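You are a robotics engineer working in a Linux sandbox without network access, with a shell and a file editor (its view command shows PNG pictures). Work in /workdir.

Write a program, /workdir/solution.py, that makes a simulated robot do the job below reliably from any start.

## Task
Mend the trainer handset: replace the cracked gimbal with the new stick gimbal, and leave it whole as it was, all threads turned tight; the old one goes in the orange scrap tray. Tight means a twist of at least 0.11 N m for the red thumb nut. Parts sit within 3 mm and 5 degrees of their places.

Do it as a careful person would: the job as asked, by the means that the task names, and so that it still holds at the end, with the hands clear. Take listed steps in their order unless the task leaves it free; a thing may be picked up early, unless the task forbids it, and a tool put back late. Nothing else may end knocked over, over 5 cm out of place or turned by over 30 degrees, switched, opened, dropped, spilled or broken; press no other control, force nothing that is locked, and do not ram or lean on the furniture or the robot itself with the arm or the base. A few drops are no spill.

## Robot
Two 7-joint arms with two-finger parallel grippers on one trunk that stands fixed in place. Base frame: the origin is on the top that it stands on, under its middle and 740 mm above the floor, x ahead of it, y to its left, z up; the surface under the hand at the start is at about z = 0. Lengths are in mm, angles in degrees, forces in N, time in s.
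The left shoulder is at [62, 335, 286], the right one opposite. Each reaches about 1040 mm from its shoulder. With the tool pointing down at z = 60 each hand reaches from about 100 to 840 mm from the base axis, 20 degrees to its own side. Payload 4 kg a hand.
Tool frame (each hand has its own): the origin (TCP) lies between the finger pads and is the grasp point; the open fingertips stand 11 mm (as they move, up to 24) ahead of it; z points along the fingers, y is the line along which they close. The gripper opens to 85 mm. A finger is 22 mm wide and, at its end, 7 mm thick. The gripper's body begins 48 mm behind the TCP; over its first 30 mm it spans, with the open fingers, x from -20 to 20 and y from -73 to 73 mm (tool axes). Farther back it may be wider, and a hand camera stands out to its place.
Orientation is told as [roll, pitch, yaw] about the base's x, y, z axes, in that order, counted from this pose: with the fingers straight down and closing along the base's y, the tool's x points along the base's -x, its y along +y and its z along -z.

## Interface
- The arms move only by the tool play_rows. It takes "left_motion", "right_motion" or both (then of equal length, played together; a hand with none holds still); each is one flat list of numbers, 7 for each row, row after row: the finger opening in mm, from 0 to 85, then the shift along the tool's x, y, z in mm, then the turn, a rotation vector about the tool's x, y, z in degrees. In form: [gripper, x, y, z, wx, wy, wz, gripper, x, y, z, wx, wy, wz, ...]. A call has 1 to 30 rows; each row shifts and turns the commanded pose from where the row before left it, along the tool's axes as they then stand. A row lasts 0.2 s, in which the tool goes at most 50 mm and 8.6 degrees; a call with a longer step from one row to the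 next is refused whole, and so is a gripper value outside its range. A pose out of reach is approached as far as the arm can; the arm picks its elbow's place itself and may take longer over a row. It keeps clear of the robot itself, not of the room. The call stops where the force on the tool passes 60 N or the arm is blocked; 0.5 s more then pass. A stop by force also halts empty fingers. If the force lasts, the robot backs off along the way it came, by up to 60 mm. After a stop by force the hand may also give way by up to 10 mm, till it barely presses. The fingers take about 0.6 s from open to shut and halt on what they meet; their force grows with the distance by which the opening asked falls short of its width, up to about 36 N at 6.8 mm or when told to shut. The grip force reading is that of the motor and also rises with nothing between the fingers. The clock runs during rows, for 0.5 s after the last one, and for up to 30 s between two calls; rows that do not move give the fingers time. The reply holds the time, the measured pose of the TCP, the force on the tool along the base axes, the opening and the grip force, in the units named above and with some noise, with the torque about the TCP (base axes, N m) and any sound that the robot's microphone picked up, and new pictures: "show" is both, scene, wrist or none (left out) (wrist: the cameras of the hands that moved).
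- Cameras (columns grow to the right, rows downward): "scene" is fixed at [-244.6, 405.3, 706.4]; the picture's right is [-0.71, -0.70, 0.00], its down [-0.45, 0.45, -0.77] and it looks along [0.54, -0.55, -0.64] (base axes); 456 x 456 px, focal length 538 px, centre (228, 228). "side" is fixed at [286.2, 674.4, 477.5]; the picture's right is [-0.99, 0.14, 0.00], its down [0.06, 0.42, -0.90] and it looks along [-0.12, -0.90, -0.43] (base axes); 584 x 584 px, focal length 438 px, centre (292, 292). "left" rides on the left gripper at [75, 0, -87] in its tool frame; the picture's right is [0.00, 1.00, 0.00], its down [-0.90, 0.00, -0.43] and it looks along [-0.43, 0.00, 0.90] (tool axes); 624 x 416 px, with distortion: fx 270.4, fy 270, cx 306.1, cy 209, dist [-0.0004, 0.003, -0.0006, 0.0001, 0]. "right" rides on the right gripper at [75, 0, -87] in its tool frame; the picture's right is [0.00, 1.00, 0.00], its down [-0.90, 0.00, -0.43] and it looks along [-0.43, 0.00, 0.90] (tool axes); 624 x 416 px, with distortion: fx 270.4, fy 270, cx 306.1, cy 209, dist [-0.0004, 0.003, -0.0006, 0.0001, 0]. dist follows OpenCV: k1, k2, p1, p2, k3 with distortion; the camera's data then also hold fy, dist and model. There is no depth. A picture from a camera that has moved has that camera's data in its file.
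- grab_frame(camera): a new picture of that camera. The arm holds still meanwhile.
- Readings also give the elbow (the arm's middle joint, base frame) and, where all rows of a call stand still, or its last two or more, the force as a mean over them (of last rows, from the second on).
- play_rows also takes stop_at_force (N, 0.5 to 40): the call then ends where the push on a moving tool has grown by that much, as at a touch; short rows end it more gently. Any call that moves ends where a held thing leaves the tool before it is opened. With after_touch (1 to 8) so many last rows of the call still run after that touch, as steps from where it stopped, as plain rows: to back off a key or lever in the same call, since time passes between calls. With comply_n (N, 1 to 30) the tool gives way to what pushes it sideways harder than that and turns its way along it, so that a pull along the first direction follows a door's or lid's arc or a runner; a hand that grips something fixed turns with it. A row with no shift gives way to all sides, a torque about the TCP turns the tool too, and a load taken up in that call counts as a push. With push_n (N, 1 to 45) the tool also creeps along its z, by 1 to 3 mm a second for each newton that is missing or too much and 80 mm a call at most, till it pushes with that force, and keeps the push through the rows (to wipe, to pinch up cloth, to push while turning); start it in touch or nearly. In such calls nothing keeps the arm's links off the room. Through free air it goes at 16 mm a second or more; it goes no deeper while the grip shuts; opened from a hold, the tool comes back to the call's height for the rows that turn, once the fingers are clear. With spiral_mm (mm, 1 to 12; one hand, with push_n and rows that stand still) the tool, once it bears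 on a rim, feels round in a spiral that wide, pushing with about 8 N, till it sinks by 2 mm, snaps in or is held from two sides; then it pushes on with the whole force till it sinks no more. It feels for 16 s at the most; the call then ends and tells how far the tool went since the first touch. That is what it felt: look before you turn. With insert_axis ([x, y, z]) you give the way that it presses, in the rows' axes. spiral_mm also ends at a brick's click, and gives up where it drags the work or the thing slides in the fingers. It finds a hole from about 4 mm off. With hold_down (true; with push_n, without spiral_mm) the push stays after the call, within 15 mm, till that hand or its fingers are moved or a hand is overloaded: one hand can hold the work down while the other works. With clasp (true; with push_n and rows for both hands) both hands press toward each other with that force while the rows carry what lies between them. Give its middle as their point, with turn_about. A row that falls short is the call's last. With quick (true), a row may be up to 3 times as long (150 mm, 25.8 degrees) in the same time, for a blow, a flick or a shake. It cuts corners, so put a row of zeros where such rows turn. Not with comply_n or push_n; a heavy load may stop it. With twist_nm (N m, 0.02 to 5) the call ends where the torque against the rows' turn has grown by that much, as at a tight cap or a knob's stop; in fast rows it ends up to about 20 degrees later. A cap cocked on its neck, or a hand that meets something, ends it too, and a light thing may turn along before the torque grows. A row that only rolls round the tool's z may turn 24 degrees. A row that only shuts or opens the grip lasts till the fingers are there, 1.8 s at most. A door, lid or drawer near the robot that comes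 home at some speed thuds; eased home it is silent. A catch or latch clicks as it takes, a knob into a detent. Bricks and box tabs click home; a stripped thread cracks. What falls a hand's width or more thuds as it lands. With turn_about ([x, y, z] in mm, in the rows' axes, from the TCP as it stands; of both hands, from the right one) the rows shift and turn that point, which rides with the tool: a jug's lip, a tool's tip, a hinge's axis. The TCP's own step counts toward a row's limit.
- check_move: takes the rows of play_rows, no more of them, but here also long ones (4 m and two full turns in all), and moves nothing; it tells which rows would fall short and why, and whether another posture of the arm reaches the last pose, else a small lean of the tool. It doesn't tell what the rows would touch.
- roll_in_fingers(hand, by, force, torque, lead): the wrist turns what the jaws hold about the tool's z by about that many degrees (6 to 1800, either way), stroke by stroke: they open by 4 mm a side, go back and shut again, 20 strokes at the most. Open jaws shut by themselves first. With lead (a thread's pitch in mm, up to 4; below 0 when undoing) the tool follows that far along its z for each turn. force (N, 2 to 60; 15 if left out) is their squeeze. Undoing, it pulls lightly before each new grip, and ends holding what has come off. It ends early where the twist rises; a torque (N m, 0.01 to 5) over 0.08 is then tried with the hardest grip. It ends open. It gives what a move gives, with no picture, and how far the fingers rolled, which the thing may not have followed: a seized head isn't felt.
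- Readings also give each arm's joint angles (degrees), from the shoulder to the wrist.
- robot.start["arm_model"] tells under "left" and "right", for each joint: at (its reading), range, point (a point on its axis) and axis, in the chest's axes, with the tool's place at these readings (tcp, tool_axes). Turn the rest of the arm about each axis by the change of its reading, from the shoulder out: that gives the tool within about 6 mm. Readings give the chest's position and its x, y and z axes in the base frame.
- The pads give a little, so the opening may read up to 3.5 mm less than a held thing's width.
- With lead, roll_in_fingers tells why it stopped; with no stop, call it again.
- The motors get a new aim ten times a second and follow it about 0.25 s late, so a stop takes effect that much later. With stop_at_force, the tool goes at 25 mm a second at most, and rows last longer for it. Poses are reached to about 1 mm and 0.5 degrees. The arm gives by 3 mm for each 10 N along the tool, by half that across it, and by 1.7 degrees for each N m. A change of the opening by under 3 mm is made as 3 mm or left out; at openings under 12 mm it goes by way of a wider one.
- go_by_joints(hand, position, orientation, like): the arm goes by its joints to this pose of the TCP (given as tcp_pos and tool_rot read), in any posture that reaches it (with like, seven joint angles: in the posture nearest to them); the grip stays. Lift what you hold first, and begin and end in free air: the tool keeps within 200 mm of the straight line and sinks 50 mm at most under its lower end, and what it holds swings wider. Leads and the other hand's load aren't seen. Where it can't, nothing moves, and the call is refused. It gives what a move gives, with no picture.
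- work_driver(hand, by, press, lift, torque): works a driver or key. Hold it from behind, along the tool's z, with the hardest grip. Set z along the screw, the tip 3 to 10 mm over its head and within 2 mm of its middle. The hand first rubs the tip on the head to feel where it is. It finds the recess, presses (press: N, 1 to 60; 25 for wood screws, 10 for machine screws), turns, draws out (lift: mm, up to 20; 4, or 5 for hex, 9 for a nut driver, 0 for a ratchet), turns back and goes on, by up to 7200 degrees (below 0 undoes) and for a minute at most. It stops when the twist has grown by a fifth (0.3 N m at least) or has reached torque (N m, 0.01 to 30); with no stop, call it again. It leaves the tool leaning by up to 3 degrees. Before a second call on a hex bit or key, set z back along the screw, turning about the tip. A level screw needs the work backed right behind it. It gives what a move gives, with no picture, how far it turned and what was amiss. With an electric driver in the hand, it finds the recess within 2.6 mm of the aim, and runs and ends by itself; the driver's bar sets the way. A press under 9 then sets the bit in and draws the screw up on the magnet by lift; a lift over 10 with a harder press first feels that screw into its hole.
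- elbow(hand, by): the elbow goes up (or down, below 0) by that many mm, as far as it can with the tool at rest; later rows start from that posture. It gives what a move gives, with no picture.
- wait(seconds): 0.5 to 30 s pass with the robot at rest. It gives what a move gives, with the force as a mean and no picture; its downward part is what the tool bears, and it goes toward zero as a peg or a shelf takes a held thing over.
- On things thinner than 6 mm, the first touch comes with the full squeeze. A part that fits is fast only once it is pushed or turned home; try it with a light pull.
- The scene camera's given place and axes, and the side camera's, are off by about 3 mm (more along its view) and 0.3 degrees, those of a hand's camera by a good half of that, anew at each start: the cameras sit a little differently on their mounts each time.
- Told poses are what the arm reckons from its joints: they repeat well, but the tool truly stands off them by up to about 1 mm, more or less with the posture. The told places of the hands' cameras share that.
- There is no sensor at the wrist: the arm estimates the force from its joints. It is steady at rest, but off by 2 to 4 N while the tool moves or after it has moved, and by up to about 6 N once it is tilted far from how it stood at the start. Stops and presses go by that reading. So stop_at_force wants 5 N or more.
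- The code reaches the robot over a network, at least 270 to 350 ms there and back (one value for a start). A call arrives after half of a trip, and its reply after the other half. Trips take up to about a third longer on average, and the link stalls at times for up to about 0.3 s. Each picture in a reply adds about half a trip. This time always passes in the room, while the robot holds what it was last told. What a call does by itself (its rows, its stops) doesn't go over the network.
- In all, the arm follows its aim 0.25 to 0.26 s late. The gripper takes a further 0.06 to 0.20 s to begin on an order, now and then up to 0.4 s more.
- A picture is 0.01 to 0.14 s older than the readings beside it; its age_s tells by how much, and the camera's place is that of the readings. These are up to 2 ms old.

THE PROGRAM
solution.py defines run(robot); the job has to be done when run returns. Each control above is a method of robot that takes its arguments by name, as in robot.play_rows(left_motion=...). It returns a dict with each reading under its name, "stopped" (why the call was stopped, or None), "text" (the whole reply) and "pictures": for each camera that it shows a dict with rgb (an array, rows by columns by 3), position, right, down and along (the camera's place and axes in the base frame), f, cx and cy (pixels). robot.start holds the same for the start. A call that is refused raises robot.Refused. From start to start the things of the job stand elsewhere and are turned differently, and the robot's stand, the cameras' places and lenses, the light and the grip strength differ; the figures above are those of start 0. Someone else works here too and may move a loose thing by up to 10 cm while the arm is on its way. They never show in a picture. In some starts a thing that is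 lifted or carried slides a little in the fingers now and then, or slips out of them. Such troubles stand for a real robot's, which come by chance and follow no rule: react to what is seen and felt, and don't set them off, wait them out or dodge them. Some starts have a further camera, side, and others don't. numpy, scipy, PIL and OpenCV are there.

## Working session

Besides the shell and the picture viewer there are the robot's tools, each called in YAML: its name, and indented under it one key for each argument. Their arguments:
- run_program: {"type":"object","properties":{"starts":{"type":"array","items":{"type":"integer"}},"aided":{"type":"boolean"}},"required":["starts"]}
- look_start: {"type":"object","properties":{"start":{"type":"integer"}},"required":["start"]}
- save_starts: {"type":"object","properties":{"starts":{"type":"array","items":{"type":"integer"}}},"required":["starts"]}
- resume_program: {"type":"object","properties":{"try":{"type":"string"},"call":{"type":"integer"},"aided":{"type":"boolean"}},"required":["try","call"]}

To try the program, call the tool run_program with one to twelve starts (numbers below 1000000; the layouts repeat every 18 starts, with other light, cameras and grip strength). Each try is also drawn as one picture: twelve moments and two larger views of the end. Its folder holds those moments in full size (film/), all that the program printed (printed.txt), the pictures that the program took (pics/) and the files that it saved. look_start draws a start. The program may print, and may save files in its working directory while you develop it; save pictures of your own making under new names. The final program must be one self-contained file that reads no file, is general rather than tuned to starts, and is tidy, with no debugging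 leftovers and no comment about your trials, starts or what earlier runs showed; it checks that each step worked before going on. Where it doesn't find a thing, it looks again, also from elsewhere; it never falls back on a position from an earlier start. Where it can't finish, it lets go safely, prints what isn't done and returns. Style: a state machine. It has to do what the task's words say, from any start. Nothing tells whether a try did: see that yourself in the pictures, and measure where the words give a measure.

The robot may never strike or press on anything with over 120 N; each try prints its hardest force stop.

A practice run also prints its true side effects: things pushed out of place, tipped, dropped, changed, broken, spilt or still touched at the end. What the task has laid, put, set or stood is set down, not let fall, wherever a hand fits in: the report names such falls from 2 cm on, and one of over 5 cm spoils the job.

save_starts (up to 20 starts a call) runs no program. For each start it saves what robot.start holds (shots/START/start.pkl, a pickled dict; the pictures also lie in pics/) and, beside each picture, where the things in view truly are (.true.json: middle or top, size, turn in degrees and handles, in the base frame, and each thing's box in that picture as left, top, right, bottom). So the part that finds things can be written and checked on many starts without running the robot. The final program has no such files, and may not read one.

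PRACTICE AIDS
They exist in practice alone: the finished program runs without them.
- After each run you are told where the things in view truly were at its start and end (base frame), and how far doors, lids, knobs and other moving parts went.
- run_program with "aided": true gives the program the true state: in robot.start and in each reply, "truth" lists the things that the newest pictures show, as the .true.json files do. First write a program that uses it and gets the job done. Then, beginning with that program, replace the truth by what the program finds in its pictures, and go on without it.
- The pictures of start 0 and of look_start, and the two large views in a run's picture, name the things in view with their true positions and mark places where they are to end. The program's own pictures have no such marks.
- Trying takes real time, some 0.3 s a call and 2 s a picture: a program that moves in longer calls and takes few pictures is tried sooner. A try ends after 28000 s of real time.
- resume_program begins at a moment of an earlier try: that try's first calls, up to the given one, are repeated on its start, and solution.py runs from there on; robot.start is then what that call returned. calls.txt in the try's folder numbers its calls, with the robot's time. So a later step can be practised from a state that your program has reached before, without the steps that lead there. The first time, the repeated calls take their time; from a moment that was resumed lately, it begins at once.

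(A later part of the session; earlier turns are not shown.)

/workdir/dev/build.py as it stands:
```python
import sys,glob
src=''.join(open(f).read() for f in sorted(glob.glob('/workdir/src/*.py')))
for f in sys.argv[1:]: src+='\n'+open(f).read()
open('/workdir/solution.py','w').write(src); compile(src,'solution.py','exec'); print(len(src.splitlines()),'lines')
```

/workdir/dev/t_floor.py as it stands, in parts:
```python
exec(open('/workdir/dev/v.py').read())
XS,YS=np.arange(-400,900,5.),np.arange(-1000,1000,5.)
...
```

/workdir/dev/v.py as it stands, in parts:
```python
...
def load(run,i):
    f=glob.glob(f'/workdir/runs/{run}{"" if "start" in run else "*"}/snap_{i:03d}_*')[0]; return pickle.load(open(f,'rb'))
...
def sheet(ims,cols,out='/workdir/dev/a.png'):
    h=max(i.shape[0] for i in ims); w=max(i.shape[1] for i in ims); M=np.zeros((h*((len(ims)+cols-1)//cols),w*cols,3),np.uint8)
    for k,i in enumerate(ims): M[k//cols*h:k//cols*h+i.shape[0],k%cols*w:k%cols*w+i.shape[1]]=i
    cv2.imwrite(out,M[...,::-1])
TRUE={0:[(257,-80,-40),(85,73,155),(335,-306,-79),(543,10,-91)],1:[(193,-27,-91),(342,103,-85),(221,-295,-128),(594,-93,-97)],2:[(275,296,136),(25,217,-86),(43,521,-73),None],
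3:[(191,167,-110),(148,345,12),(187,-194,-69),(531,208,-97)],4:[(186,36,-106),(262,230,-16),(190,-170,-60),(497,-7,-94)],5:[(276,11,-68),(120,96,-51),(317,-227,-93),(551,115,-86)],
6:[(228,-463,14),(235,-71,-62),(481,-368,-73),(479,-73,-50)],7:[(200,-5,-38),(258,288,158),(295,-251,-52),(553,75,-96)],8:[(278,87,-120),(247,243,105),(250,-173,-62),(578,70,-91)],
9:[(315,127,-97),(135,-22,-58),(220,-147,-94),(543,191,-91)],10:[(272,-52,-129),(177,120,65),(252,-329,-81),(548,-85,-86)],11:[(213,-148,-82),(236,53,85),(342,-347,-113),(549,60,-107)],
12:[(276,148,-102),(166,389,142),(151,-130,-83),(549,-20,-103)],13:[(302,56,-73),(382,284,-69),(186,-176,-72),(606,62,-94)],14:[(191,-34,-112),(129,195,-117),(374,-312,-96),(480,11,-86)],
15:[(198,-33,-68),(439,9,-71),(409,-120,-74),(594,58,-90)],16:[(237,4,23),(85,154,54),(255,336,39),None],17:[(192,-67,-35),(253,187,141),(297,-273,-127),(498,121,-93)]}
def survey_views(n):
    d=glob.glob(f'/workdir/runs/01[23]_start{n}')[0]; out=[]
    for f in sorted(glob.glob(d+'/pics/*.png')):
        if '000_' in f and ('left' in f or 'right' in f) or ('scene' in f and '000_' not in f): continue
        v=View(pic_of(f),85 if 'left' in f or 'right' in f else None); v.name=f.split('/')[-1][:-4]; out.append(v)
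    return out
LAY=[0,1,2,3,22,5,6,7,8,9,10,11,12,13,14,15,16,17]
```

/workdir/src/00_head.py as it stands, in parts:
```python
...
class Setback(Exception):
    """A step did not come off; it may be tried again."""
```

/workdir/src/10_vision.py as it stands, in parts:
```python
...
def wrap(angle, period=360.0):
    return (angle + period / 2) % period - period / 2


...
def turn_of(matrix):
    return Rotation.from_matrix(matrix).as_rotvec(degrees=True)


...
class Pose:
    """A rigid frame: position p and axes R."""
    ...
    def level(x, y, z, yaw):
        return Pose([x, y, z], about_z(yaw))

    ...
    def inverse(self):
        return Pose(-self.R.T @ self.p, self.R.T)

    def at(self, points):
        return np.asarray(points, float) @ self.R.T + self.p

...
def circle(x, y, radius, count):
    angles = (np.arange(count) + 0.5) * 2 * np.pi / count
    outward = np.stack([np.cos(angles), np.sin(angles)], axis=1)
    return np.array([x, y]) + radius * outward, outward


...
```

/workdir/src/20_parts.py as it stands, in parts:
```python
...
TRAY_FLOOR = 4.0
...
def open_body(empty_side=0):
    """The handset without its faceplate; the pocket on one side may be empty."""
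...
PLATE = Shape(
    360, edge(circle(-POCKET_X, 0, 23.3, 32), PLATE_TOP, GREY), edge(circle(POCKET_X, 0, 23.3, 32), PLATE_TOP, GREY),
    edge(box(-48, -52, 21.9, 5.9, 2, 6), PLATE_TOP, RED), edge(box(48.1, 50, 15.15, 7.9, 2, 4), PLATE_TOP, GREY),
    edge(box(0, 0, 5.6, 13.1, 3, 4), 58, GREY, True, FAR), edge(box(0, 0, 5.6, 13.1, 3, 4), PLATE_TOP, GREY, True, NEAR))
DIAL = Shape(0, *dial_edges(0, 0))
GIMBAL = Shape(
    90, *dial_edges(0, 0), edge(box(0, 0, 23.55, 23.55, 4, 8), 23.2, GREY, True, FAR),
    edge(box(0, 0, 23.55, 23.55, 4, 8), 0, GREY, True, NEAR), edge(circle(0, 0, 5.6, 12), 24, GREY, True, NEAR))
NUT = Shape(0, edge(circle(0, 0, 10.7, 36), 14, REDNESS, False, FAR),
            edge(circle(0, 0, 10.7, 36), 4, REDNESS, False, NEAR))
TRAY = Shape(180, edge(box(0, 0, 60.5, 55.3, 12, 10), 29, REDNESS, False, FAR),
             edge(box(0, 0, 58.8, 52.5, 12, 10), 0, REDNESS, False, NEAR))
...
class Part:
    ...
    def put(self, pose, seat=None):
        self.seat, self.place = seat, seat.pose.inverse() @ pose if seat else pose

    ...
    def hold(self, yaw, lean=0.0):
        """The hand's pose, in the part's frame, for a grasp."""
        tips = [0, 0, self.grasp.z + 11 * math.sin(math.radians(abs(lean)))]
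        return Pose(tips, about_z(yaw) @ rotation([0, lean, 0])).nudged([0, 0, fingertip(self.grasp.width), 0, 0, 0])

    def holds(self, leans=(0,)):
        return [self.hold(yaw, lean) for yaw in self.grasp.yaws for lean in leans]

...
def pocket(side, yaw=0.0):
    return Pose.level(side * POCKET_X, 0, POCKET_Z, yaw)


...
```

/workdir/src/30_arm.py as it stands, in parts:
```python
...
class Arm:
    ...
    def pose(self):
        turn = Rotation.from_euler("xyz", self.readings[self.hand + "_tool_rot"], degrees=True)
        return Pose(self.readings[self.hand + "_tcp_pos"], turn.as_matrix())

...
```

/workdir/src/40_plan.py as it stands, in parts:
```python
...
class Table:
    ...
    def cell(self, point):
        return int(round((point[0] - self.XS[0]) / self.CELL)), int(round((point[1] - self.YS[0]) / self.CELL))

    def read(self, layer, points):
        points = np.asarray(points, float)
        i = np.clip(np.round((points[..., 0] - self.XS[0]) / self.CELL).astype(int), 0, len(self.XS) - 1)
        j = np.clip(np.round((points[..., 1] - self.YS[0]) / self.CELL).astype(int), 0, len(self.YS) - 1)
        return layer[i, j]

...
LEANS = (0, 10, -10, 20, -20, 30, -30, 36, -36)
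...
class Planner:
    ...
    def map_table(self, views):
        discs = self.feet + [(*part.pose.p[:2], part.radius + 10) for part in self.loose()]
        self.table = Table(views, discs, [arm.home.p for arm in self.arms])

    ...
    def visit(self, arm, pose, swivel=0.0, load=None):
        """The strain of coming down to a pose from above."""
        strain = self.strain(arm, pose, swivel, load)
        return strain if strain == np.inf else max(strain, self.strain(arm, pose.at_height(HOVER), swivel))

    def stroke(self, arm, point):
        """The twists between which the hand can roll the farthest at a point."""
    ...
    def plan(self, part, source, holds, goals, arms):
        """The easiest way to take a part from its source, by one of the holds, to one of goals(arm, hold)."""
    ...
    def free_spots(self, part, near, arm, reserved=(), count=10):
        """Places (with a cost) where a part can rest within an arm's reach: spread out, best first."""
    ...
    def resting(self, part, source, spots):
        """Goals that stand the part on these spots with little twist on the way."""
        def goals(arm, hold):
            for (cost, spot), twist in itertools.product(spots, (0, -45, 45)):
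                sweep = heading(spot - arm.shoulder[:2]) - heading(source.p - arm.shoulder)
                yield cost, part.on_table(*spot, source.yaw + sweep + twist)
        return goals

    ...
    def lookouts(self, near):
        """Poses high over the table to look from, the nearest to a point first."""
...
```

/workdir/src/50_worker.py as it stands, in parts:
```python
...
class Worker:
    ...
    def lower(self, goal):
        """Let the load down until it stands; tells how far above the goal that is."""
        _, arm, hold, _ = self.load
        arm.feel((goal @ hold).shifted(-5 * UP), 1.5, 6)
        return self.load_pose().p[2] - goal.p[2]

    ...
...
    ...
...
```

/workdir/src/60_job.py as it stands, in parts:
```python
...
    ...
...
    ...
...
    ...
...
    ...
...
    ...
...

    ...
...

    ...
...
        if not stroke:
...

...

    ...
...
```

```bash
        arm.rise(HOVER)

    def set_down(self, goal):
        """Stand the load on the table, and see where it is."""
        part, arm, _, _ = self.load
        self.carry(goal)
        if self.lower(goal) > 10:
            raise Setback(f"something is in the way of the {part.name}")
        self.release(goal)
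        self.confirm(part, arm.look())

    def park(self, near, reserved=()):
        """Stand the load on a free spot."""
        part, arm, hold, _ = self.load
        source = self.load_pose()
        spots = self.planner.free_spots(part, near, arm, reserved)
        plan = self.planner.plan(part, source, [hold], self.planner.resting(part, source, spots), [arm])
        if not plan:
            raise Setback(f"there is no room for the {part.name}")
        self.set_down(plan.goal)

    def bring_over(self, seat, place, height):
        """Bring the load to a height above its place on another part, with two looks on the way."""
        _, arm, hold, _ = self.load
        self.carry(seat.pose @ place)
        for _ in range(2):
            self.confirm(seat, self.look_past_load())
            arm.settle((seat.pose @ place @ hold).shifted(height * UP))

    def insert(self, seat, place, depth):
        """Lower the load into a close fit of this depth, feeling round where it bears on the rim."""
        part, arm, hold, _ = self.load
        self.bring_over(seat, place, depth + 4)
        for x, y in NUDGES:
            goal = (seat.pose @ place).shifted([x, y, 0])
            arm.settle((goal @ hold).shifted((depth + 4) * UP))
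            if self.lower(goal) < 2.5:
                return
            arm.glide(arm.pose.at_height((goal @ hold).p[2] + depth + 4), step=4.0)
        raise Setback(f"the {part.name} does not go in")

    def fetch(self, part, holds, goals, arms, stager):
        """Take a part up, ready for one of its goals; where no grasp suits both ends, it is first put elsewhere."""
        planner = self.planner
        plan = planner.plan(part, part.pose, holds(), goals, arms)
        if not plan or plan.cost > 120:
            spots = []
            for cost, spot in planner.free_spots(part, part.pose.p, stager, count=16):
                onward = planner.plan(part, part.on_table(*spot, 0), holds(False), goals, arms)
                spots += [(cost + onward.cost, spot)] if onward else []
            leg = planner.plan(part, part.pose, holds() if part.seat else part.holds(LEANS),
                               planner.resting(part, part.pose, spots), self.arms)
            if leg and (not plan or leg.cost < plan.cost):
                self.pick_up(part, leg)
                self.set_down(leg.goal)
                plan = planner.plan(part, part.pose, holds(), goals, arms)
        if not plan:
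            raise Setback(f"no arm can move the {part.name}")
        self.pick_up(part, plan)
        return plan

    # after a setback

    def free_hands(self):
        """Set down what is held, and draw the hands back."""
        if self.load:
            part, arm, _, _ = self.load
            arm.set_grip(0)
            if self.feels(arm, part):
                self.park(arm.pose.p)
            else:
                part.put(part.on_table(*self.load_pose().p[:2], self.load_pose().yaw))
                self.load, self.missing = None, part
        for arm in self.arms:
            if arm.pose.p[2] < HOVER - 5:
                arm.set_grip(max(arm.grip, min(85.0, arm.opening + 12)))
                arm.rise(HOVER)

    def recover(self):
        self.free_hands()
        if self.missing:
            self.seek(self.missing)
            self.missing = None

    def let_go(self):
        """Put down what is held where it is, and leave it."""
        if self.load:
            part = self.load.part
            self.lower(part.on_table(*self.load_pose().p[:2], self.load_pose().yaw))
            self.release(self.load_pose())
        self.free_hands()
EOF
cat > src/60_job.py <<'EOF'


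# ---------------------------------------------------------------- the job

class State(enum.Enum):
    SURVEY = "find the handset, the new gimbal and the scrap tray"
    MAKE_ROOM = "bring the handset within easy reach"
    INSPECT = "find the cracked gimbal"
    UNDO_NUTS = "take the thumb nuts off"
    LIFT_PLATE = "take the faceplate off"
    SCRAP_OLD = "put the cracked gimbal in the scrap tray"
    FIT_NEW = "fit the new gimbal"
    FIT_PLATE = "put the faceplate back"
    DO_UP_NUTS = "put the thumb nuts back and tighten them"
    PUT_BACK = "leave the handset where it was"
    CHECK = "check the work"
    DONE = "done"


TRIES = 7            # for each state
EASY = 70.0          # workload under which the handset stays where it is
STOP_TWIST = 0.12    # N m at which a nut has come down on the faceplate


class Job(Worker):
    """The state machine: each state does one step, checks it and names the next."""

    def __init__(self, robot):
        self.handset, self.plate, self.tray = make_handset(), make_plate(), make_tray()
        self.old, self.good, self.new = (make_gimbal(f"{kind} gimbal") for kind in ("cracked", "sound", "new"))
        self.nuts = [make_nut(), make_nut()]
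        super().__init__(robot, [self.handset, self.plate, self.tray, self.old, self.good, self.new, *self.nuts])
        self.studs = [stud(-1), stud(1)]
        self.tight = set()
        self.main = None            # the arm that works on the handset
        self.cracked_side = None
        self.origin = None          # where the handset was found

    def run(self):
        state, setbacks, shaken = State.SURVEY, collections.Counter(), False
        while state is not State.DONE and setbacks[state] < TRIES:
            try:
                if shaken:
                    self.recover()
                shaken = False
                state = getattr(self, state.name.lower())()
            except Setback as setback:
                print(f"{state.name}: {setback}")
                setbacks[state] += 1
                shaken = True
        if state is State.DONE:
            print("The handset is mended.")
        else:
            self.give_up(state)

    def give_up(self, state):
        try:
            self.let_go()
        except Setback as setback:
            print(f"While letting go: {setback}")
        steps = list(State)
        print("Not done:", "; ".join(step.value for step in steps[steps.index(state):-1]))

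    # states

    def survey(self):
        if not self.planner.table:
            self.look_round()
        for part in (self.handset, self.tray, self.new):
            if not part.place and not self.spot(part, self.overviews):
                self.seek(part)
        self.planner.map_table(self.overviews)
        self.origin = self.handset.pose
        self.plate.put(self.handset.pose, self.handset)
        for part, place in zip((*self.nuts, self.old, self.good), (*self.studs, pocket(1), pocket(-1))):
            part.put(self.handset.pose @ place, self.handset)
        return State.MAKE_ROOM

    def make_room(self):
        if min(map(self.workload, self.arms)) > EASY:
            goal = self.easier_place()
            if goal:
                self.move_handset(goal)
        self.main = min(self.arms, key=lambda arm: self.workload(arm) + self.errands(arm))
        if self.workload(self.main) == np.inf:
            raise Setback("neither arm can work on the handset")
        views = self.more_overviews(self.handset.pose.p)
        while not self.plate_spots():
            if not next(views, None):
                raise Setback("there is no room for the faceplate")
        return State.INSPECT

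    def inspect(self):
        views = self.calibrate_camera(self.main)
        marks = {side: np.median([damage(view, self.handset.pose @ pocket(side)) for view in views]) for side in (-1, 1)}
        self.cracked_side = max(marks, key=marks.get)
        if marks[self.cracked_side] < 1.5 * marks[-self.cracked_side] + 0.02:
            raise Setback("it is not clear which gimbal is cracked")
        self.old.place, self.good.place = pocket(self.cracked_side), pocket(-self.cracked_side)
        return State.UNDO_NUTS

    def undo_nuts(self):
        for nut in self.nuts:
            if nut.seat:
                self.unscrew(nut)
                reserved = [(*spot, self.plate.radius + 10) for _, spot in self.plate_spots()[:1]]
                self.park(self.handset.pose.p, reserved)
        return State.LIFT_PLATE

    def lift_plate(self):
        plate = self.plate
        if plate.seat:
            goals = self.planner.resting(plate, plate.pose, self.plate_spots())
            plan = self.fetch(plate, lambda *_: plate.holds(), goals, [self.main], self.main)
            self.handset.shape = open_body()
            self.set_down(plan.goal)
        return State.SCRAP_OLD

    def scrap_old(self):
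        old, tray = self.old, self.tray

        def holds(seated=True):
            return [old.hold(0), old.hold(180)] if seated and old.seat else old.holds(LEANS)

        def goals(arm, hold):
            return [(0, tray.pose @ Pose.level(0, 0, TRAY_FLOOR, yaw)) for yaw in range(0, 360, 45)]

        if old.seat is not tray:
            plan = self.fetch(old, holds, goals, self.arms, self.main)
            self.handset.shape = open_body(self.cracked_side)
            place = tray.pose.inverse() @ plan.goal
            self.bring_over(tray, place, 32)
            if self.lower(tray.pose @ place) > 10:
                raise Setback("the cracked gimbal does not go down into the tray")
            self.release(tray.pose @ place, tray)
            self.check_seated(old, plan.arm.look(), 12)
        return State.FIT_NEW

    def fit_new(self):
        new, handset = self.new, self.handset

        def goals(arm, hold):
            return [(0, handset.pose @ pocket(self.cracked_side, yaw - hold.yaw)) for yaw in (0, 180)]

        if not new.seat:
            plan = self.fetch(new, lambda *_: new.holds(), goals, [self.main], self.main)
            place = handset.pose.inverse() @ plan.goal
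            self.insert(handset, place, POCKET_DEPTH)
            self.release(handset.pose @ place, handset)
            handset.shape = open_body()
        self.check_seated(new, self.main.look(), 2)
        return State.FIT_PLATE

    def fit_plate(self):
        plate, handset = self.plate, self.handset
        if not plate.seat:
            self.fetch(plate, lambda *_: plate.holds(), lambda *_: [(0, handset.pose)], [self.main], self.main)
            self.insert(handset, Pose.level(0, 0, 0, 0), STUD_TOP - PLATE_UNDERSIDE)
            self.release(handset.pose, handset)
            handset.shape = PLATE
        self.check_seated(plate, self.main.look(), 2)
        return State.DO_UP_NUTS

    def do_up_nuts(self):
        for nut, place in zip(self.nuts, self.studs):
            if not nut.seat:
                self.start_nut(nut, place)
            if nut not in self.tight:
                self.run_down(nut)
                self.tighten(nut)
                self.tight.add(nut)
        return State.PUT_BACK

    def put_back(self):
        goal = self.handset.strayed @ self.origin
        if flat(goal.p - self.handset.pose.p) > 25 or abs(wrap(goal.yaw - self.handset.pose.yaw)) > 18:
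            self.move_handset(goal)
        return State.CHECK

    def check(self):
        arm = self.main
        self.travel(arm, arm.facing(self.handset.pose.at([0, 0, HOVER])))
        view = arm.look()
        for part in (self.plate, *self.nuts):
            self.check_seated(part, view, 2.5)
        for arm in self.arms:
            self.stow(arm)
        return State.DONE

    # where to work

    def workload(self, arm):
        """The strain of doing all the work on the handset, where it is, with one arm."""
        planner, pose = self.planner, self.handset.pose
        cost = min(planner.visit(arm, pose @ hold) for hold in self.plate.holds())
        for side in (-1, 1):
            cost += min(planner.visit(arm, pose @ pocket(side) @ self.old.hold(yaw)) for yaw in (0, 180))
            point = (pose @ stud(side) @ self.nuts[0].hold(0)).p
            stroke = cost < np.inf and planner.stroke(arm, point)
            if not stroke:
                return np.inf
            cost += planner.visit(arm, arm.facing(point, stroke.middle)) + 0.3 * (140 - stroke.half)
        return cost

    def errands(self, arm):
        """The strain for an arm of going to the new gimbal and to the tray."""
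        return sum(min(20, *(self.planner.visit(arm, part.pose @ hold) for hold in self.new.holds()))
                   for part in (self.new, self.tray))

    def easier_place(self):
        """A pose near the handset's own where the work on it is easier."""
        handset, found = self.handset, self.handset.pose
        least, best = min(map(self.workload, self.arms)) - 25, None
        for distance in (20, 40, 60, 85, 110, 140):
            for shift, turn in itertools.product(circle(0, 0, distance, 12)[0], (0, -25, 25)):
                pose = found.shifted([*shift, 0]).turned(turn)
                if self.planner.fits_in(handset, pose):
                    handset.put(pose)
                    cost = min(map(self.workload, self.arms)) + 0.4 * distance + 0.5 * abs(turn)
                    least, best = min((least, best), (cost, pose), key=lambda option: option[0])
            if least < EASY:
                break
        handset.put(found)
        return best

    def move_handset(self, goal):
        handset = self.handset
        plan = self.planner.plan(handset, handset.pose, handset.holds(LEANS), lambda *_: [(0, goal)], self.arms)
        if not plan:
            raise Setback("no arm can move the handset")
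        self.pick_up(handset, plan)
        self.set_down(goal)

    def plate_spots(self):
        return self.planner.free_spots(self.plate, self.handset.pose.p, self.main)

    # measuring

    def calibrate_camera(self, arm):
        """Look at the handset from all round, and learn from that how the hand's camera sits."""
        centre, views = self.handset.pose.p[:2], []
        stroke = self.planner.stroke(arm, [*centre, HOVER - 25]) or Stroke(0, 0)
        for share, height in ((-1, 25), (-0.35, -25), (0.35, 25), (1, -25)):
            self.travel(arm, arm.facing([*centre, HOVER + height], stroke.middle + share * stroke.half))
            views.append(arm.look())
            self.confirm(self.handset, views[-1])
        arm.mount, pose = calibrate(views, self.handset.shape, self.handset.pose)
        self.handset.put(pose)
        return views

    def check_seated(self, part, view, within):
        """See that a part sits level in its place on another."""
        self.confirm(part, view)
        shape = DIAL if part is self.new else part.shape
        found = fit([view], shape, part.pose, IN_SPACE if part is self.plate else (1, 1, 5, 0, 0, 10))
        if found.score < 0.6 or np.abs(found.pose.at(part.hull) - part.pose.at(part.hull))[:, 2].max() > within:
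            raise Setback(f"the {part.name} does not sit in its place")

    # the thumb nuts

    def nut_stroke(self, nut):
        stroke = self.planner.stroke(self.main, (nut.pose @ nut.hold(0)).p)
        if not stroke:
            raise Setback("there is no room to turn a thumb nut")
        return stroke

    def at_nut(self, nut, twist):
        return self.main.facing((nut.pose @ nut.hold(0)).p, twist)

    def reach_nut(self, nut):
        """Bring the fingers round a nut on its stud, unless they are there."""
        stroke = self.nut_stroke(nut)
        pose = self.at_nut(nut, stroke.middle)
        if np.linalg.norm(pose.p - self.main.pose.p) > 6:
            self.approach(self.main, nut, nut.pose.inverse() @ pose)
        return stroke

    def turn_nut(self, nut, twist, angle, **options):
        """Take a new grip at this twist and turn, following the thread; tells how far, and why it stopped."""
        arm = self.main
        arm.set_grip(nut.grasp.opening)
        self.confirm(nut, arm.look())
        here = self.at_nut(nut, arm.twist(arm.pose))
        arm.roll(here, twist - arm.twist(here))
        arm.settle(self.at_nut(nut, twist))
        self.grip(arm, nut)
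        height = nut.place.p[2]
        climb = np.clip(height + angle * PITCH / 360, PLATE_TOP, THREAD_TOP) - height
        turned, stopped = arm.roll(self.at_nut(nut, twist), angle, climb, **options)
        nut.place = nut.place.shifted(climb * turned / angle * UP)
        return turned, stopped

    def unscrew(self, nut):
        """Turn a nut off its thread, and end with it in the fingers."""
        arm = self.main
        middle, half = self.reach_nut(nut)
        for _ in range(40):
            if nut.place.p[2] > THREAD_TOP - 0.01:
                break
            self.turn_nut(nut, middle - half, 2 * half)
        for _ in range(8):
            self.turn_nut(nut, middle - half, half)
            gripped, hold = arm.pose, nut.pose.inverse() @ arm.pose
            arm.glide(gripped.shifted(7 * UP), step=2.0)
            plate = fit([arm.look()], PLATE, self.handset.pose, IN_SPACE)
            if plate.score > SURE and plate.pose.at(nut.place.p * [1, 1, 0])[2] < 2.5:
                self.take(arm, nut, hold)
                return
            arm.glide(gripped, step=2.0)
            self.turn_nut(nut, middle - half, 2 * half)
        raise Setback("a thumb nut does not come off")

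    def start_nut(self, nut, place):
        """Set a nut on its stud and catch the thread."""
        arm, handset = self.main, self.handset
        place = place.at_height(THREAD_TOP)
        point = (handset.pose @ place @ nut.hold(0)).p
        stroke = self.planner.stroke(arm, point)
        if not stroke:
            raise Setback("there is no room to turn a thumb nut")
        plan = self.fetch(nut, lambda *_: nut.holds(),
                          lambda _, hold: [(0, arm.facing(point, stroke.middle) @ hold.inverse())], [arm], arm)
        place = handset.pose.inverse() @ plan.goal
        self.insert(handset, place, STUD_TOP - THREAD_TOP)
        self.load = None
        nut.put(handset.pose @ place, handset)
        arm.roll(arm.pose, -stroke.half, push_n=4)

    def run_down(self, nut):
        """Turn a nut until it comes down on the faceplate."""
        middle, half = self.reach_nut(nut)
        for _ in range(math.ceil(1800 / half)):
            _, stopped = self.turn_nut(nut, middle + half, -2 * half, twist_nm=STOP_TWIST)
            if stopped and nut.place.p[2] < PLATE_TOP + 1.5:
                nut.place = nut.place.at_height(PLATE_TOP)
                return
        raise Setback("a thumb nut does not come down")

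    def tighten(self, nut):
        """Turn on until the handset begins to turn along, which takes about twice the twist that is asked."""
        arm = self.main
        middle, half = self.nut_stroke(nut)
        self.turn_nut(nut, middle + min(half, 60), -15, step=4.0)
        before = self.handset.pose.yaw
        for _ in range(8):
            found = fit([arm.look()], PLATE, self.handset.pose, reaches=(12, 7, 4, 2.5, 2))
            if found.score < SURE or wrap(before - found.pose.yaw) > 2:
                arm.set_grip(nut.grasp.opening)
                arm.settle(arm.pose.shifted(STANDOFF * UP))
                self.check_seated(nut, arm.look(), 2)
                if wrap(before - self.handset.pose.yaw) > 2:
                    return
                break
            arm.roll(arm.pose, -8, step=4.0)
        raise Setback("a thumb nut is not tight yet")


def run(robot):
    Job(robot).run()
EOF
python - <<'EOF'
s=open('/workdir/src/20_parts.py').read()
s=s.replace('''        self.place = None    # its pose on that part, else on the table
''','''        self.place = None    # its pose on that part, else on the table
        self.strayed = Pose.level(0, 0, 0, 0)    # how it has been moved by others
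''')
open('/workdir/src/20_parts.py','w').write(s)
EOF
python dev/build.py
```

```text
1562 lines
```

```bash
cd /workdir; cat > dev/shim.py <<'EOF'

# ======== dev shim
import time as _time, traceback as _tb, pickle as _pk, zlib as _zl
np.set_printoptions(suppress=True, precision=1, linewidth=250)
_L = open('log.txt', 'w'); _S = dict(t=0.0, n=0, depth=0, pic=0, quiet=0, truth=None)
def _fmt(v):
    if isinstance(v, Pose): return '<%.1f %.1f %.1f y%.1f%s>' % (*v.p, v.yaw, ' t%.1f' % v.tilt if v.tilt > .5 else '')
    if isinstance(v, Part): return v.name
    if isinstance(v, Arm): return v.hand
    if isinstance(v, (float, np.floating)): return '%.2f' % v
    if isinstance(v, (tuple, list)): return '(' + ','.join(_fmt(x) for x in v[:6]) + ')'
    if isinstance(v, (View, Shape)) or callable(v): return '.'
    return str(v)[:90]
def _log(*a):
    _L.write('%6.1f c%d %s%s\n' % (_S['t'], _S['n'], ' ' * _S['depth'], ' '.join(x if isinstance(x, str) else _fmt(x) for x in a))); _L.flush()
def _trace(cls, name, pre=True, quiet=False):
    f = getattr(cls, name)
    def g(self, *a, **k):
        if _S['quiet']: return f(self, *a, **k)
        if pre: _log(name, *a)
        _S['depth'] += 1; _S['quiet'] += quiet
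        try: r = f(self, *a, **k)
        except Setback as e: _log('!!', str(e)); raise
        finally: _S['depth'] -= 1; _S['quiet'] -= quiet
        if r is not None and not isinstance(r, (View, State)): _log(name, '->', r)
        return r
    setattr(cls, name, g)
for _n in 'stow travel spot seek approach pick_up carry lower release set_down park bring_over insert fetch recover let_go look_past_load check_seated unscrew start_nut run_down tighten turn_nut move_handset'.split():
    if hasattr(Job, _n): _trace(Job if _n in Job.__dict__ else Worker, _n, quiet=_n == 'spot')
_trace(Job, 'easier_place', quiet=True); _trace(Planner, 'plan', pre=False, quiet=True)
def _state(name):
    f = getattr(Job, name)
    def g(self):
        _log('=====', name.upper(), 'real %.0f' % (_time.time() - _S['t0']))
        keep = self.overviews; self.overviews = []
        for a in self.arms: a.robot = None; a.readings.pop('pictures', None)
        open('state_%04d_%s.pkl' % (_S['n'], name), 'wb').write(_zl.compress(_pk.dumps(_plain(self))))
        for a in self.arms: a.robot = _S['robot']
        self.overviews = keep
        return f(self)
    setattr(Job, name, g)
def _plain(j):
    P = lambda p: None if p is None else (p.p.tolist(), p.R.tolist())
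    ps = j.planner.parts; t = j.planner.table
    return dict(parts=[(P(p.place), ps.index(p.seat) if p.seat else None) for p in ps], main=j.arms.index(j.main) if j.main else None,
                arms=[(a.mount.tolist(), a.stowed, P(a.home), a.stow_joints.tolist(), a.grip) for a in j.arms], side=j.cracked_side, origin=P(j.origin),
                tight=[ps.index(n) for n in j.tight], table=t and (np.packbits(t.room > 0).tobytes(), np.packbits(t.indoors > 0).tobytes()))
for _s in list(State)[:-1]: _state(_s.name.lower())
_fit = fit
def fit(views, shape, guess, *a, **k):
    r = _fit(views, shape, guess, *a, **k)
    if not _S['quiet']:
        d = guess.inverse() @ r.pose
        _log('fit', {id(PLATE): 'PLATE', id(NUT): 'NUT', id(GIMBAL): 'GIMBAL', id(TRAY): 'TRAY', id(DIAL): 'DIAL'}.get(id(shape), 'BODY'), r.pose, 'd', str(d.p), str(turn_of(d.R)), 'score %.2f seen %.2f' % (r.score, r.seen))
    return r
_cal = calibrate
def calibrate(*a):
    r = _cal(*a); _log('calibrate', str(np.round(r[0], 2).tolist()), r[1]); return r
_dam = damage
def damage(*a):
    r = _dam(*a); _log('damage %.3f' % r); return r
class _Proxy:
    def __init__(s, r): s._r = r; s.start = r.start; s.Refused = r.Refused; s.last = {}
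    def __getattr__(s, name):
        def call(**k):
            r = getattr(s._r, name)(**k); _S['n'] += 1; _S['t'] = r.get('t', _S['t'])
            h = k.get('hand') or k.get('camera') or ('left' if 'left_motion' in k else 'right')
            if name == 'grab_frame':
                _log('look', h)
                for i, t in enumerate(x for x in r.get('truth') or () if 'centre' in x and x['name'] != 'leaflet'):
                    line = '%s %s y%s t%s' % (t['name'], t['centre'], t['yaw'], t['tilt'])
                    if line not in s.last: _log('   TRUE', line)
                    s.last[line] = 1
            else:
                o = {a: b for a, b in k.items() if a in ('stop_at_force', 'twist_nm', 'push_n', 'spiral_mm')}
                _log('.', name[:4], h[0], str(len(k.get(h + '_motion', ())) // 7), str(list(o.values()) or ''), str(r[h + '_tcp_pos']), str(r[h + '_tool_rot']), 'F', str(r[h + '_force']), 'M', str(r[h + '_torque'][2]),
                     'w', str(r[h + '_grip_width']), 'j3 %.0f j7 %.0f' % (r[h + '_joint angles'][2], r[h + '_joint angles'][6]), 'STOP ' + r['stopped'][:150] if r['stopped'] else '', str(r.get('sound') or r.get('sounds') or ''))
            return r
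        return call
def run(robot):
    _S['t0'] = _time.time(); _S['robot'] = _Proxy(robot)
    try: Job(_S['robot']).run()
    except Exception: print(_tb.format_exc()[-900:]); _log(_tb.format_exc())
    print('sim %.0f real %.0f calls %d' % (_S['t'], _time.time() - _S['t0'], _S['n']))
EOF
python dev/build.py dev/shim.py
cat > dev/t_plan.py <<'EOF'
exec(open('/workdir/dev/v.py').read())
class Fake:
    def __init__(s,n): s.start=pickle.load(open(f'/workdir/shots/{n}/start.pkl','rb'))
def fp(p): return f'{p.arm.hand[0]} c{p.cost:.0f} lean{p.hold.tilt:.0f} {p.goal.p[:2].round()}' if p else 'NONE'
class Dry(Job):
    def look_round(s):
        s.overviews=[v for v in survey_views(s.n) if 'left' in v.name or 'right' in v.name]; s.planner.map_table(s.overviews)
        for a in s.arms: a.stowed=True
    def more_overviews(s,near): s.out+=f' MORE{len(s.planner.lookouts(near))}'; return iter(())
    def pick_up(s,part,plan):
        s.out+=f' | {part.name[:4]} '+fp(plan); s.held=part; part.put(part.pose)
        for a in s.arms: a.stowed=a is not plan.arm
    def set_down(s,goal): s.held.put(goal)
ims=[]
for n in (list(map(int,sys.argv[1:])) or LAY):
    t0=time.time(); j=Dry(Fake(n)); j.n=n; j.out=str(n); pl=j.planner; H=j.handset
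    try:
        j.survey(); j.out+=f' w{np.round([j.workload(a) for a in j.arms])}'
        j.make_room(); j.out+=f' main {j.main.hand} w{j.workload(j.main):.0f} y{wrap(H.pose.yaw-j.origin.yaw):.0f}'
        for a in j.arms: a.stowed=a is not j.main
        for nut in j.nuts:
            st=j.nut_stroke(nut); j.out+=f' {st.middle:.0f}/{st.half:.0f}'; hold=nut.pose.inverse()@j.at_nut(nut,st.middle); nut.put(nut.pose)
            res=[(*spot, j.plate.radius + 10) for _, spot in j.plate_spots()[:1]]
            p=pl.plan(nut,nut.pose,[hold],pl.resting(nut,nut.pose,pl.free_spots(nut,H.pose.p,j.main,res)),[j.main]); j.out+=' '+fp(p); nut.put(p.goal)
        j.lift_plate()
        old,new,tray=j.old,j.new,j.tray
        p=j.fetch(old,lambda seated=True:[old.hold(0), old.hold(180)] if seated and old.seat else old.holds(LEANS),lambda *_:[(0, tray.pose @ Pose.level(0, 0, TRAY_FLOOR, yaw)) for yaw in range(0, 360, 45)],j.arms,j.main); old.put(p.goal,tray)
        p=j.fetch(new,lambda *_:new.holds(),lambda arm,hold:[(0, H.pose @ pocket(1, yaw - hold.yaw)) for yaw in (0, 180)],[j.main],j.main)
    except Setback as e: j.out+=' !! '+str(e)
    print(j.out,'%.0fs'%(time.time()-t0))
    tb=pl.table; im=np.dstack([(tb.room>0)*120+(tb.indoors>0)*50]*3).astype(np.uint8)
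    for part,c in zip(pl.parts,((0,0,255),(255,255,255),(255,128,0),(0,0,0),(0,0,0),(0,255,0),(255,0,0),(255,0,0))):
        if part.place: cv2.polylines(im,[cv2.convexHull(np.array([tb.cell(q)[::-1] for q in part.pose.at(part.hull[::2])]))],True,c,1)
    for d in pl.feet: cv2.circle(im,tb.cell(d)[::-1],9,(255,255,0),1)
    im=np.ascontiguousarray(im[::-1,::-1][30:-30,30:-30]); cv2.putText(im,str(n),(3,14),0,.5,(255,255,0)); ims.append(im)
sheet(ims,5)
EOF
time python dev/t_plan.py
```

```text
1647 lines
0 w[6. 9.] MORE6 main right w9 y0 0/140 r c45 lean0 [ 490. -305.] 0/140 r c54 lean0 [ 370. -455.] | face r c31 lean0 [295. 175.] | crac r c20 lean0 [ 335. -306.] | new  r c70 lean10 [145.  70.] | new  r c28 lean0 [ 293. -109.] 9s
1 w[39. 41.] MORE8 main left w39 y0 60/40 l c37 lean0 [385. -20.] 0/140 l c32 lean0 [ 340. -155.] | face l c56 lean0 [355. 280.] | crac l c10 lean0 [ 222. -293.] | new  l c16 lean0 [188. -74.] 9s
2 w[inf inf] | hand r c48 lean0 [257. 285.] MORE5 main right w15 y0 0/140 r c59 lean0 [115. 160.] 0/140 r c55 lean0 [ 340. -155.] | face r c35 lean0 [250.  25.] | crac r c136 lean0 [355. 145.] | crac l c87 lean10 [ 46. 528.] | new  r c210 lean20 [355. 145.] | new  r c22 lean0 [223. 318.] 15s
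3 w[inf 14.] MORE8 main right w14 y0 0/110 r c27 lean0 [190. -20.] 0/140 r c42 lean0 [325.  25.] | face r c60 lean0 [ 400. -155.] | crac r c84 lean0 [280. -50.] | crac l c34 lean0 [ 187. -191.] | new  l c218 lean30 [220. 340.] | new  r c42 lean0 [175. 123.] 13s
22 w[64. 51.] MORE7 main right w51 y0 -40/50 r c44 lean0 [ 55. 160.] 0/140 r c50 lean0 [340. 145.] | face r c78 lean0 [ 355. -380.] | crac l c55 lean0 [ 191. -168.] | new  r c47 lean0 [173.  -8.] 7s
5 w[5. 7.] MORE8 main right w7 y0 0/140 r c45 lean0 [ 475. -230.] 0/140 r c51 lean0 [ 10. 175.] | face r c39 lean0 [250. 250.] | crac r c16 lean0 [ 321. -225.] | new  r c46 lean0 [295. -34.] 7s
6 w[inf inf] | hand r c63 lean10 [ 289. -478.] MORE5 main right w43 y0 0/90 r c31 lean0 [ 490. -530.] 0/130 r c48 lean0 [ 355. -245.] | face r c34 lean0 [ 370. -695.] | crac r c14 lean0 [ 482. -369.] | new  r c17 lean0 [ 334. -467.] 6s
7 w[22. 30.] MORE8 main right w30 y0 0/110 r c37 lean0 [340. 130.] 0/140 r c32 lean0 [160. 190.] !! no arm can move the faceplate 9s
8 w[8. 5.] MORE7 main right w5 y0 0/140 r c36 lean0 [130. 160.] 0/140 r c37 lean0 [400. 220.] | face r c66 lean0 [ 400. -335.] | crac r c18 lean0 [ 251. -173.] | new  r c14 lean0 [255.  45.] 7s
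9 w[8. 6.] MORE8 main left w8 y0 0/140 l c40 lean0 [355. 310.] 0/140 l c40 lean0 [355. 415.] | face l c62 lean0 [280. 565.] | crac l c16 lean0 [ 222. -147.] | new  l c100 lean10 [370. -65.] | new  l c17 lean0 [311.  82.] 9s
10 w[8. 5.] MORE7 main right w5 y0 0/140 r c46 lean0 [ 415. -365.] 0/140 r c49 lean0 [ 385. -260.] | face r c45 lean0 [340. 205.] | crac l c47 lean0 [ 253. -330.] | new  r c42 lean0 [243. -90.] 7s
11 w[14. inf] MORE6 main left w14 y0 0/110 l c40 lean0 [ 400. -200.] 0/140 l c46 lean0 [  10. -170.] | face l c59 lean0 [340. 205.] | crac l c85 lean0 [340.  -5.] | crac r c43 lean0 [ 343. -346.] | new  l c38 lean0 [ 222. -197.] 10s
12 w[19.  5.] MORE5 main left w19 y0 0/140 l c40 lean0 [295. -35.] 0/140 l c47 lean0 [385.  -5.] | face l c34 lean0 [385. 370.] | crac l c14 lean0 [ 154. -128.] | new  l c131 lean30 [235. 580.] | new  l c20 lean0 [268. 102.] 9s
13 w[6. 7.] MORE9 main left w6 y0 0/140 l c25 lean0 [ 370. -110.] 0/140 l c39 lean0 [ 355. -215.] | face l c61 lean0 [445. 460.] | crac l c12 lean0 [ 187. -175.] | new  l c19 lean0 [316.  10.] 7s
14 w[40. 39.] MORE8 main right w39 y0 -80/40 r c52 lean0 [280. 130.] 0/140 r c40 lean0 [295. 235.] | face r c83 lean0 [ 295. -515.] | crac r c20 lean0 [ 372. -313.] | new  r c21 lean0 [175. -74.] 6s
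15 w[37. 48.] MORE8 main left w37 y0 50/70 l c46 lean0 [  70. -155.] 0/140 l c22 lean0 [ 265. -200.] | face l c56 lean0 [340. 190.] | crac l c12 lean0 [ 413. -115.] | new  l c53 lean0 [216. -72.] 6s
16 w[ 9. 45.] MORE6 main left w9 y0 0/140 l c30 lean0 [ 250. -170.] 0/140 l c34 lean0 [ 145. -185.] | face l c31 lean0 [445. 130.] | crac r c48 lean0 [256. 338.] | new  r c100 lean0 [295. 190.] | new  l c47 lean0 [281.  24.] 8s
17 w[16. 24.] MORE6 !! there is no room for the faceplate 6s
real	2m31.351s
user	2m35.737s
sys	0m5.220s
```

View /workdir/dev/a.png

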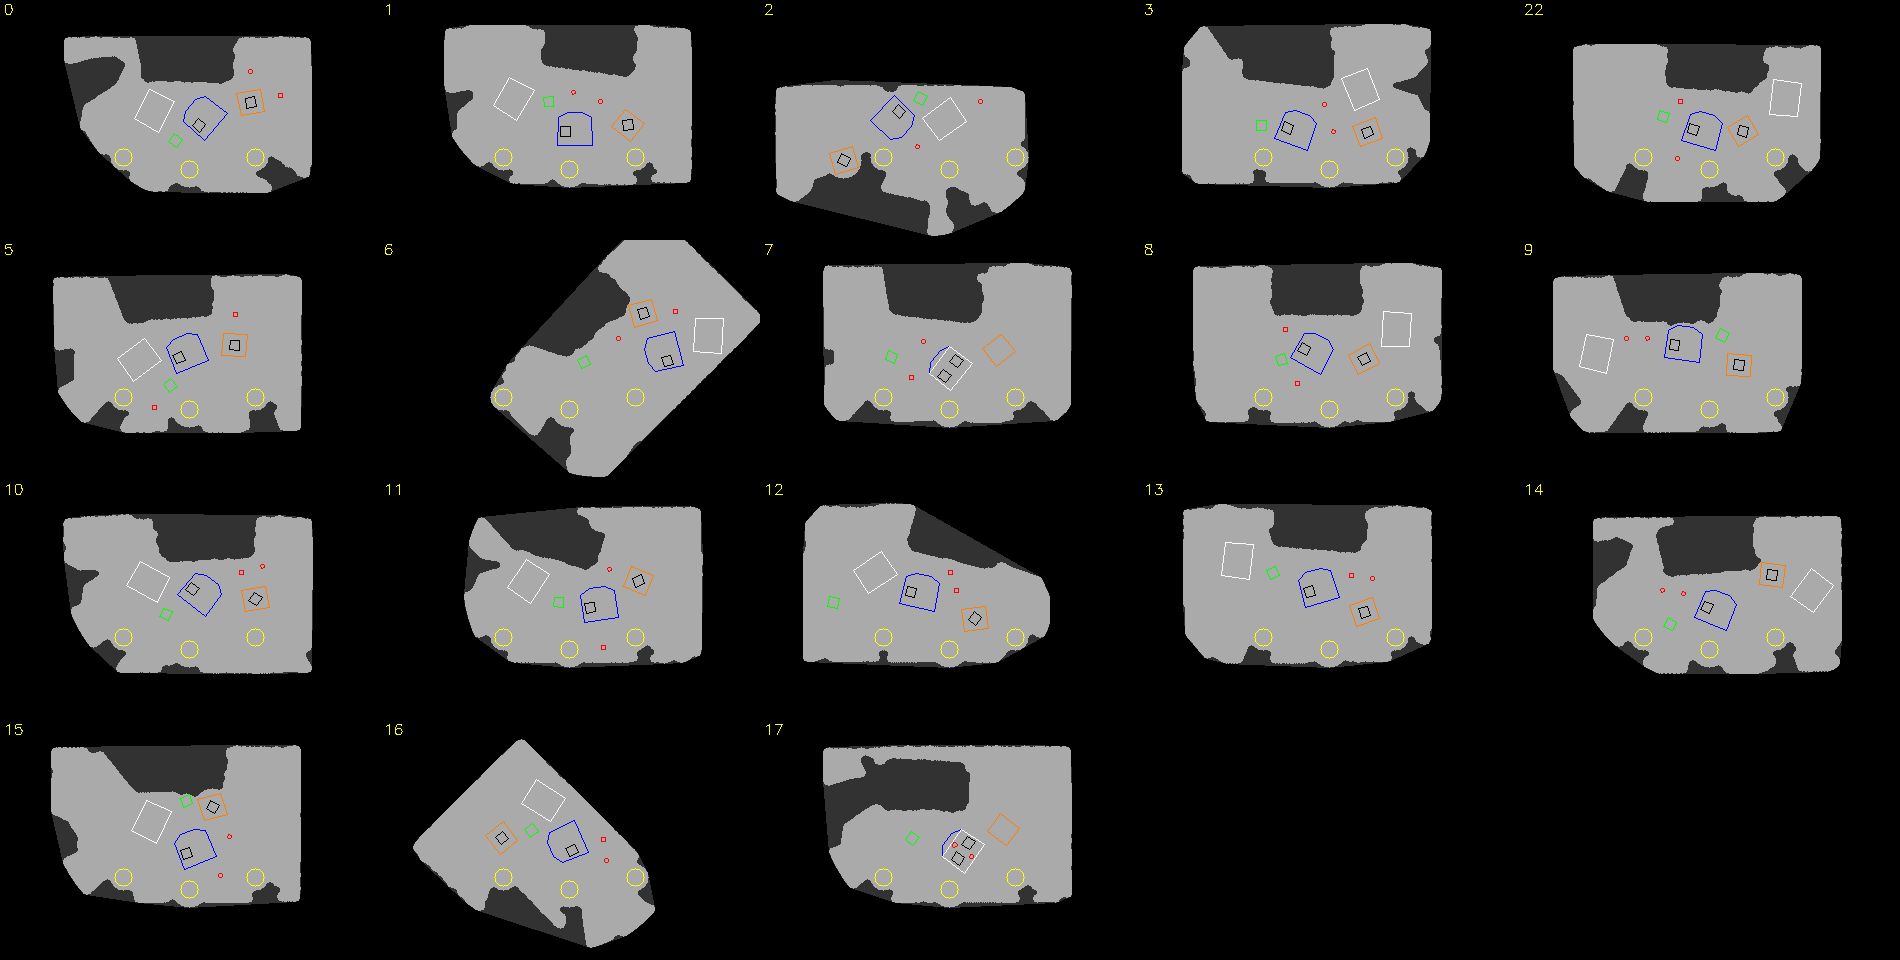

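```bash
cd /workdir; cat > dev/ed.py <<'EOF'
def sub(f,a,b):
    import glob
    f=glob.glob('/workdir/src/'+f+'*')[0] if '/' not in f else f
    s=open(f).read(); assert s.count(a)==1,(f,a[:60],s.count(a)); open(f,'w').write(s.replace(a,b))
def cut(f,a,b,new):
    import glob
    f=glob.glob('/workdir/src/'+f+'*')[0] if '/' not in f else f
    s=open(f).read(); i=s.index(a); j=s.index(b,i+1) if b else len(s); open(f,'w').write(s[:i]+new+s[j:])
EOF
python - <<'EOF'
exec(open('/workdir/dev/ed.py').read())
cut('60','        self.main = min(self.arms, key','    def inspect','''        views = self.more_overviews(self.handset.pose.p)
        while True:
            costs = {arm: self.workload(arm) + self.errands(arm) for arm in self.arms}
            self.main = min(costs, key=costs.get)
            if costs[self.main] < np.inf:
                return State.INSPECT
            if not next(views, None):
                raise Setback("neither arm has the room to work on the handset")

''')
cut('60','    def errands','    def easier_place','''    def errands(self, arm):
        """The strain for an arm of putting the faceplate aside, and of going to the new gimbal and to the tray."""
        plan = self.plate_plan(arm)
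        return (0.5 * plan.cost if plan else np.inf) + sum(
            min(25, *(self.planner.visit(arm, part.pose @ hold) for hold in self.new.holds()))
            for part in (self.new, self.tray))

''')
cut('60','    def plate_spots','    # measuring','''    def plate_plan(self, arm):
        planner, plate = self.planner, self.plate
        goals = planner.resting(plate, plate.pose, planner.free_spots(plate, plate.pose.p, arm))
        return planner.plan(plate, plate.pose, plate.holds(), goals, [arm])

''')
sub('60','''                self.unscrew(nut)
                reserved = [(*spot, self.plate.radius + 10) for _, spot in self.plate_spots()[:1]]
                self.park(self.handset.pose.p, reserved)
''','''                plan = self.plate_plan(self.main)
                self.unscrew(nut)
                self.park(self.handset.pose.p, [(*plan.goal.p[:2], self.plate.radius)] if plan else [])
''')
cut('60','        plate = self.plate\n        if plate.seat:','        return State.SCRAP_OLD','''        if self.plate.seat:
            plan = self.plate_plan(self.main) or self.plate_plan(self.main.other)
            if not plan:
                raise Setback("there is no room for the faceplate")
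            self.pick_up(self.plate, plan)
            self.handset.shape = open_body()
            self.set_down(plan.goal)
''')
sub('60','self.plate_plan(self.main) or self.plate_plan(self.main.other)','self.plate_plan(self.main)')
sub('60','0.3 * (140 - stroke.half)','35 * (140 / stroke.half - 1)')
sub('/workdir/dev/t_plan.py','res=[(*spot, j.plate.radius + 10) for _, spot in j.plate_spots()[:1]]','res=[(*j.plate_plan(j.main).goal.p[:2],j.plate.radius)]')
EOF
python dev/build.py dev/shim.py; python dev/t_plan.py 1 7 17 22 14
```

```text
1652 lines
1 w[97. 99.] | hand r c40 lean0 [208. -32.] MORE8 main left w14 y25 0/110 l c23 lean0 [ 325. -170.] 0/140 l c31 lean0 [400. -65.] | face l c62 lean0 [385. 280.] | crac l c8 lean0 [ 222. -293.] | new  l c17 lean0 [227. -75.] 9s
7 w[22. 31.] MORE8 !! neither arm has the room to work on the handset 6s
17 w[16. 24.] MORE6 main right w24 y0 0/120 r c35 lean0 [325.  70.] 0/140 r c32 lean0 [145. 130.] | face r c46 lean0 [ 535. -245.] | crac r c34 lean0 [ 299. -271.] | new  r c23 lean0 [232. -96.] 7s
22 w[100.  87.] | hand l c44 lean0 [206.  42.] MORE8 main left w21 y0 0/140 l c58 lean0 [325. -95.] 0/140 l c47 lean0 [ -20. -170.] | face l c53 lean0 [370. 385.] | crac l c13 lean0 [ 191. -168.] | new  r c50 lean0 [325. 190.] | new  l c41 lean0 [193.  -3.] 11s
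14 w[97. 96.] | hand l c32 lean0 [212. -36.] MORE8 main right w27 y0 0/130 r c42 lean0 [280. 130.] 0/140 r c40 lean0 [295. 235.] | face r c80 lean0 [ 295. -515.] | crac r c11 lean0 [ 372. -313.] | new  r c23 lean0 [194. -79.] 8s
```

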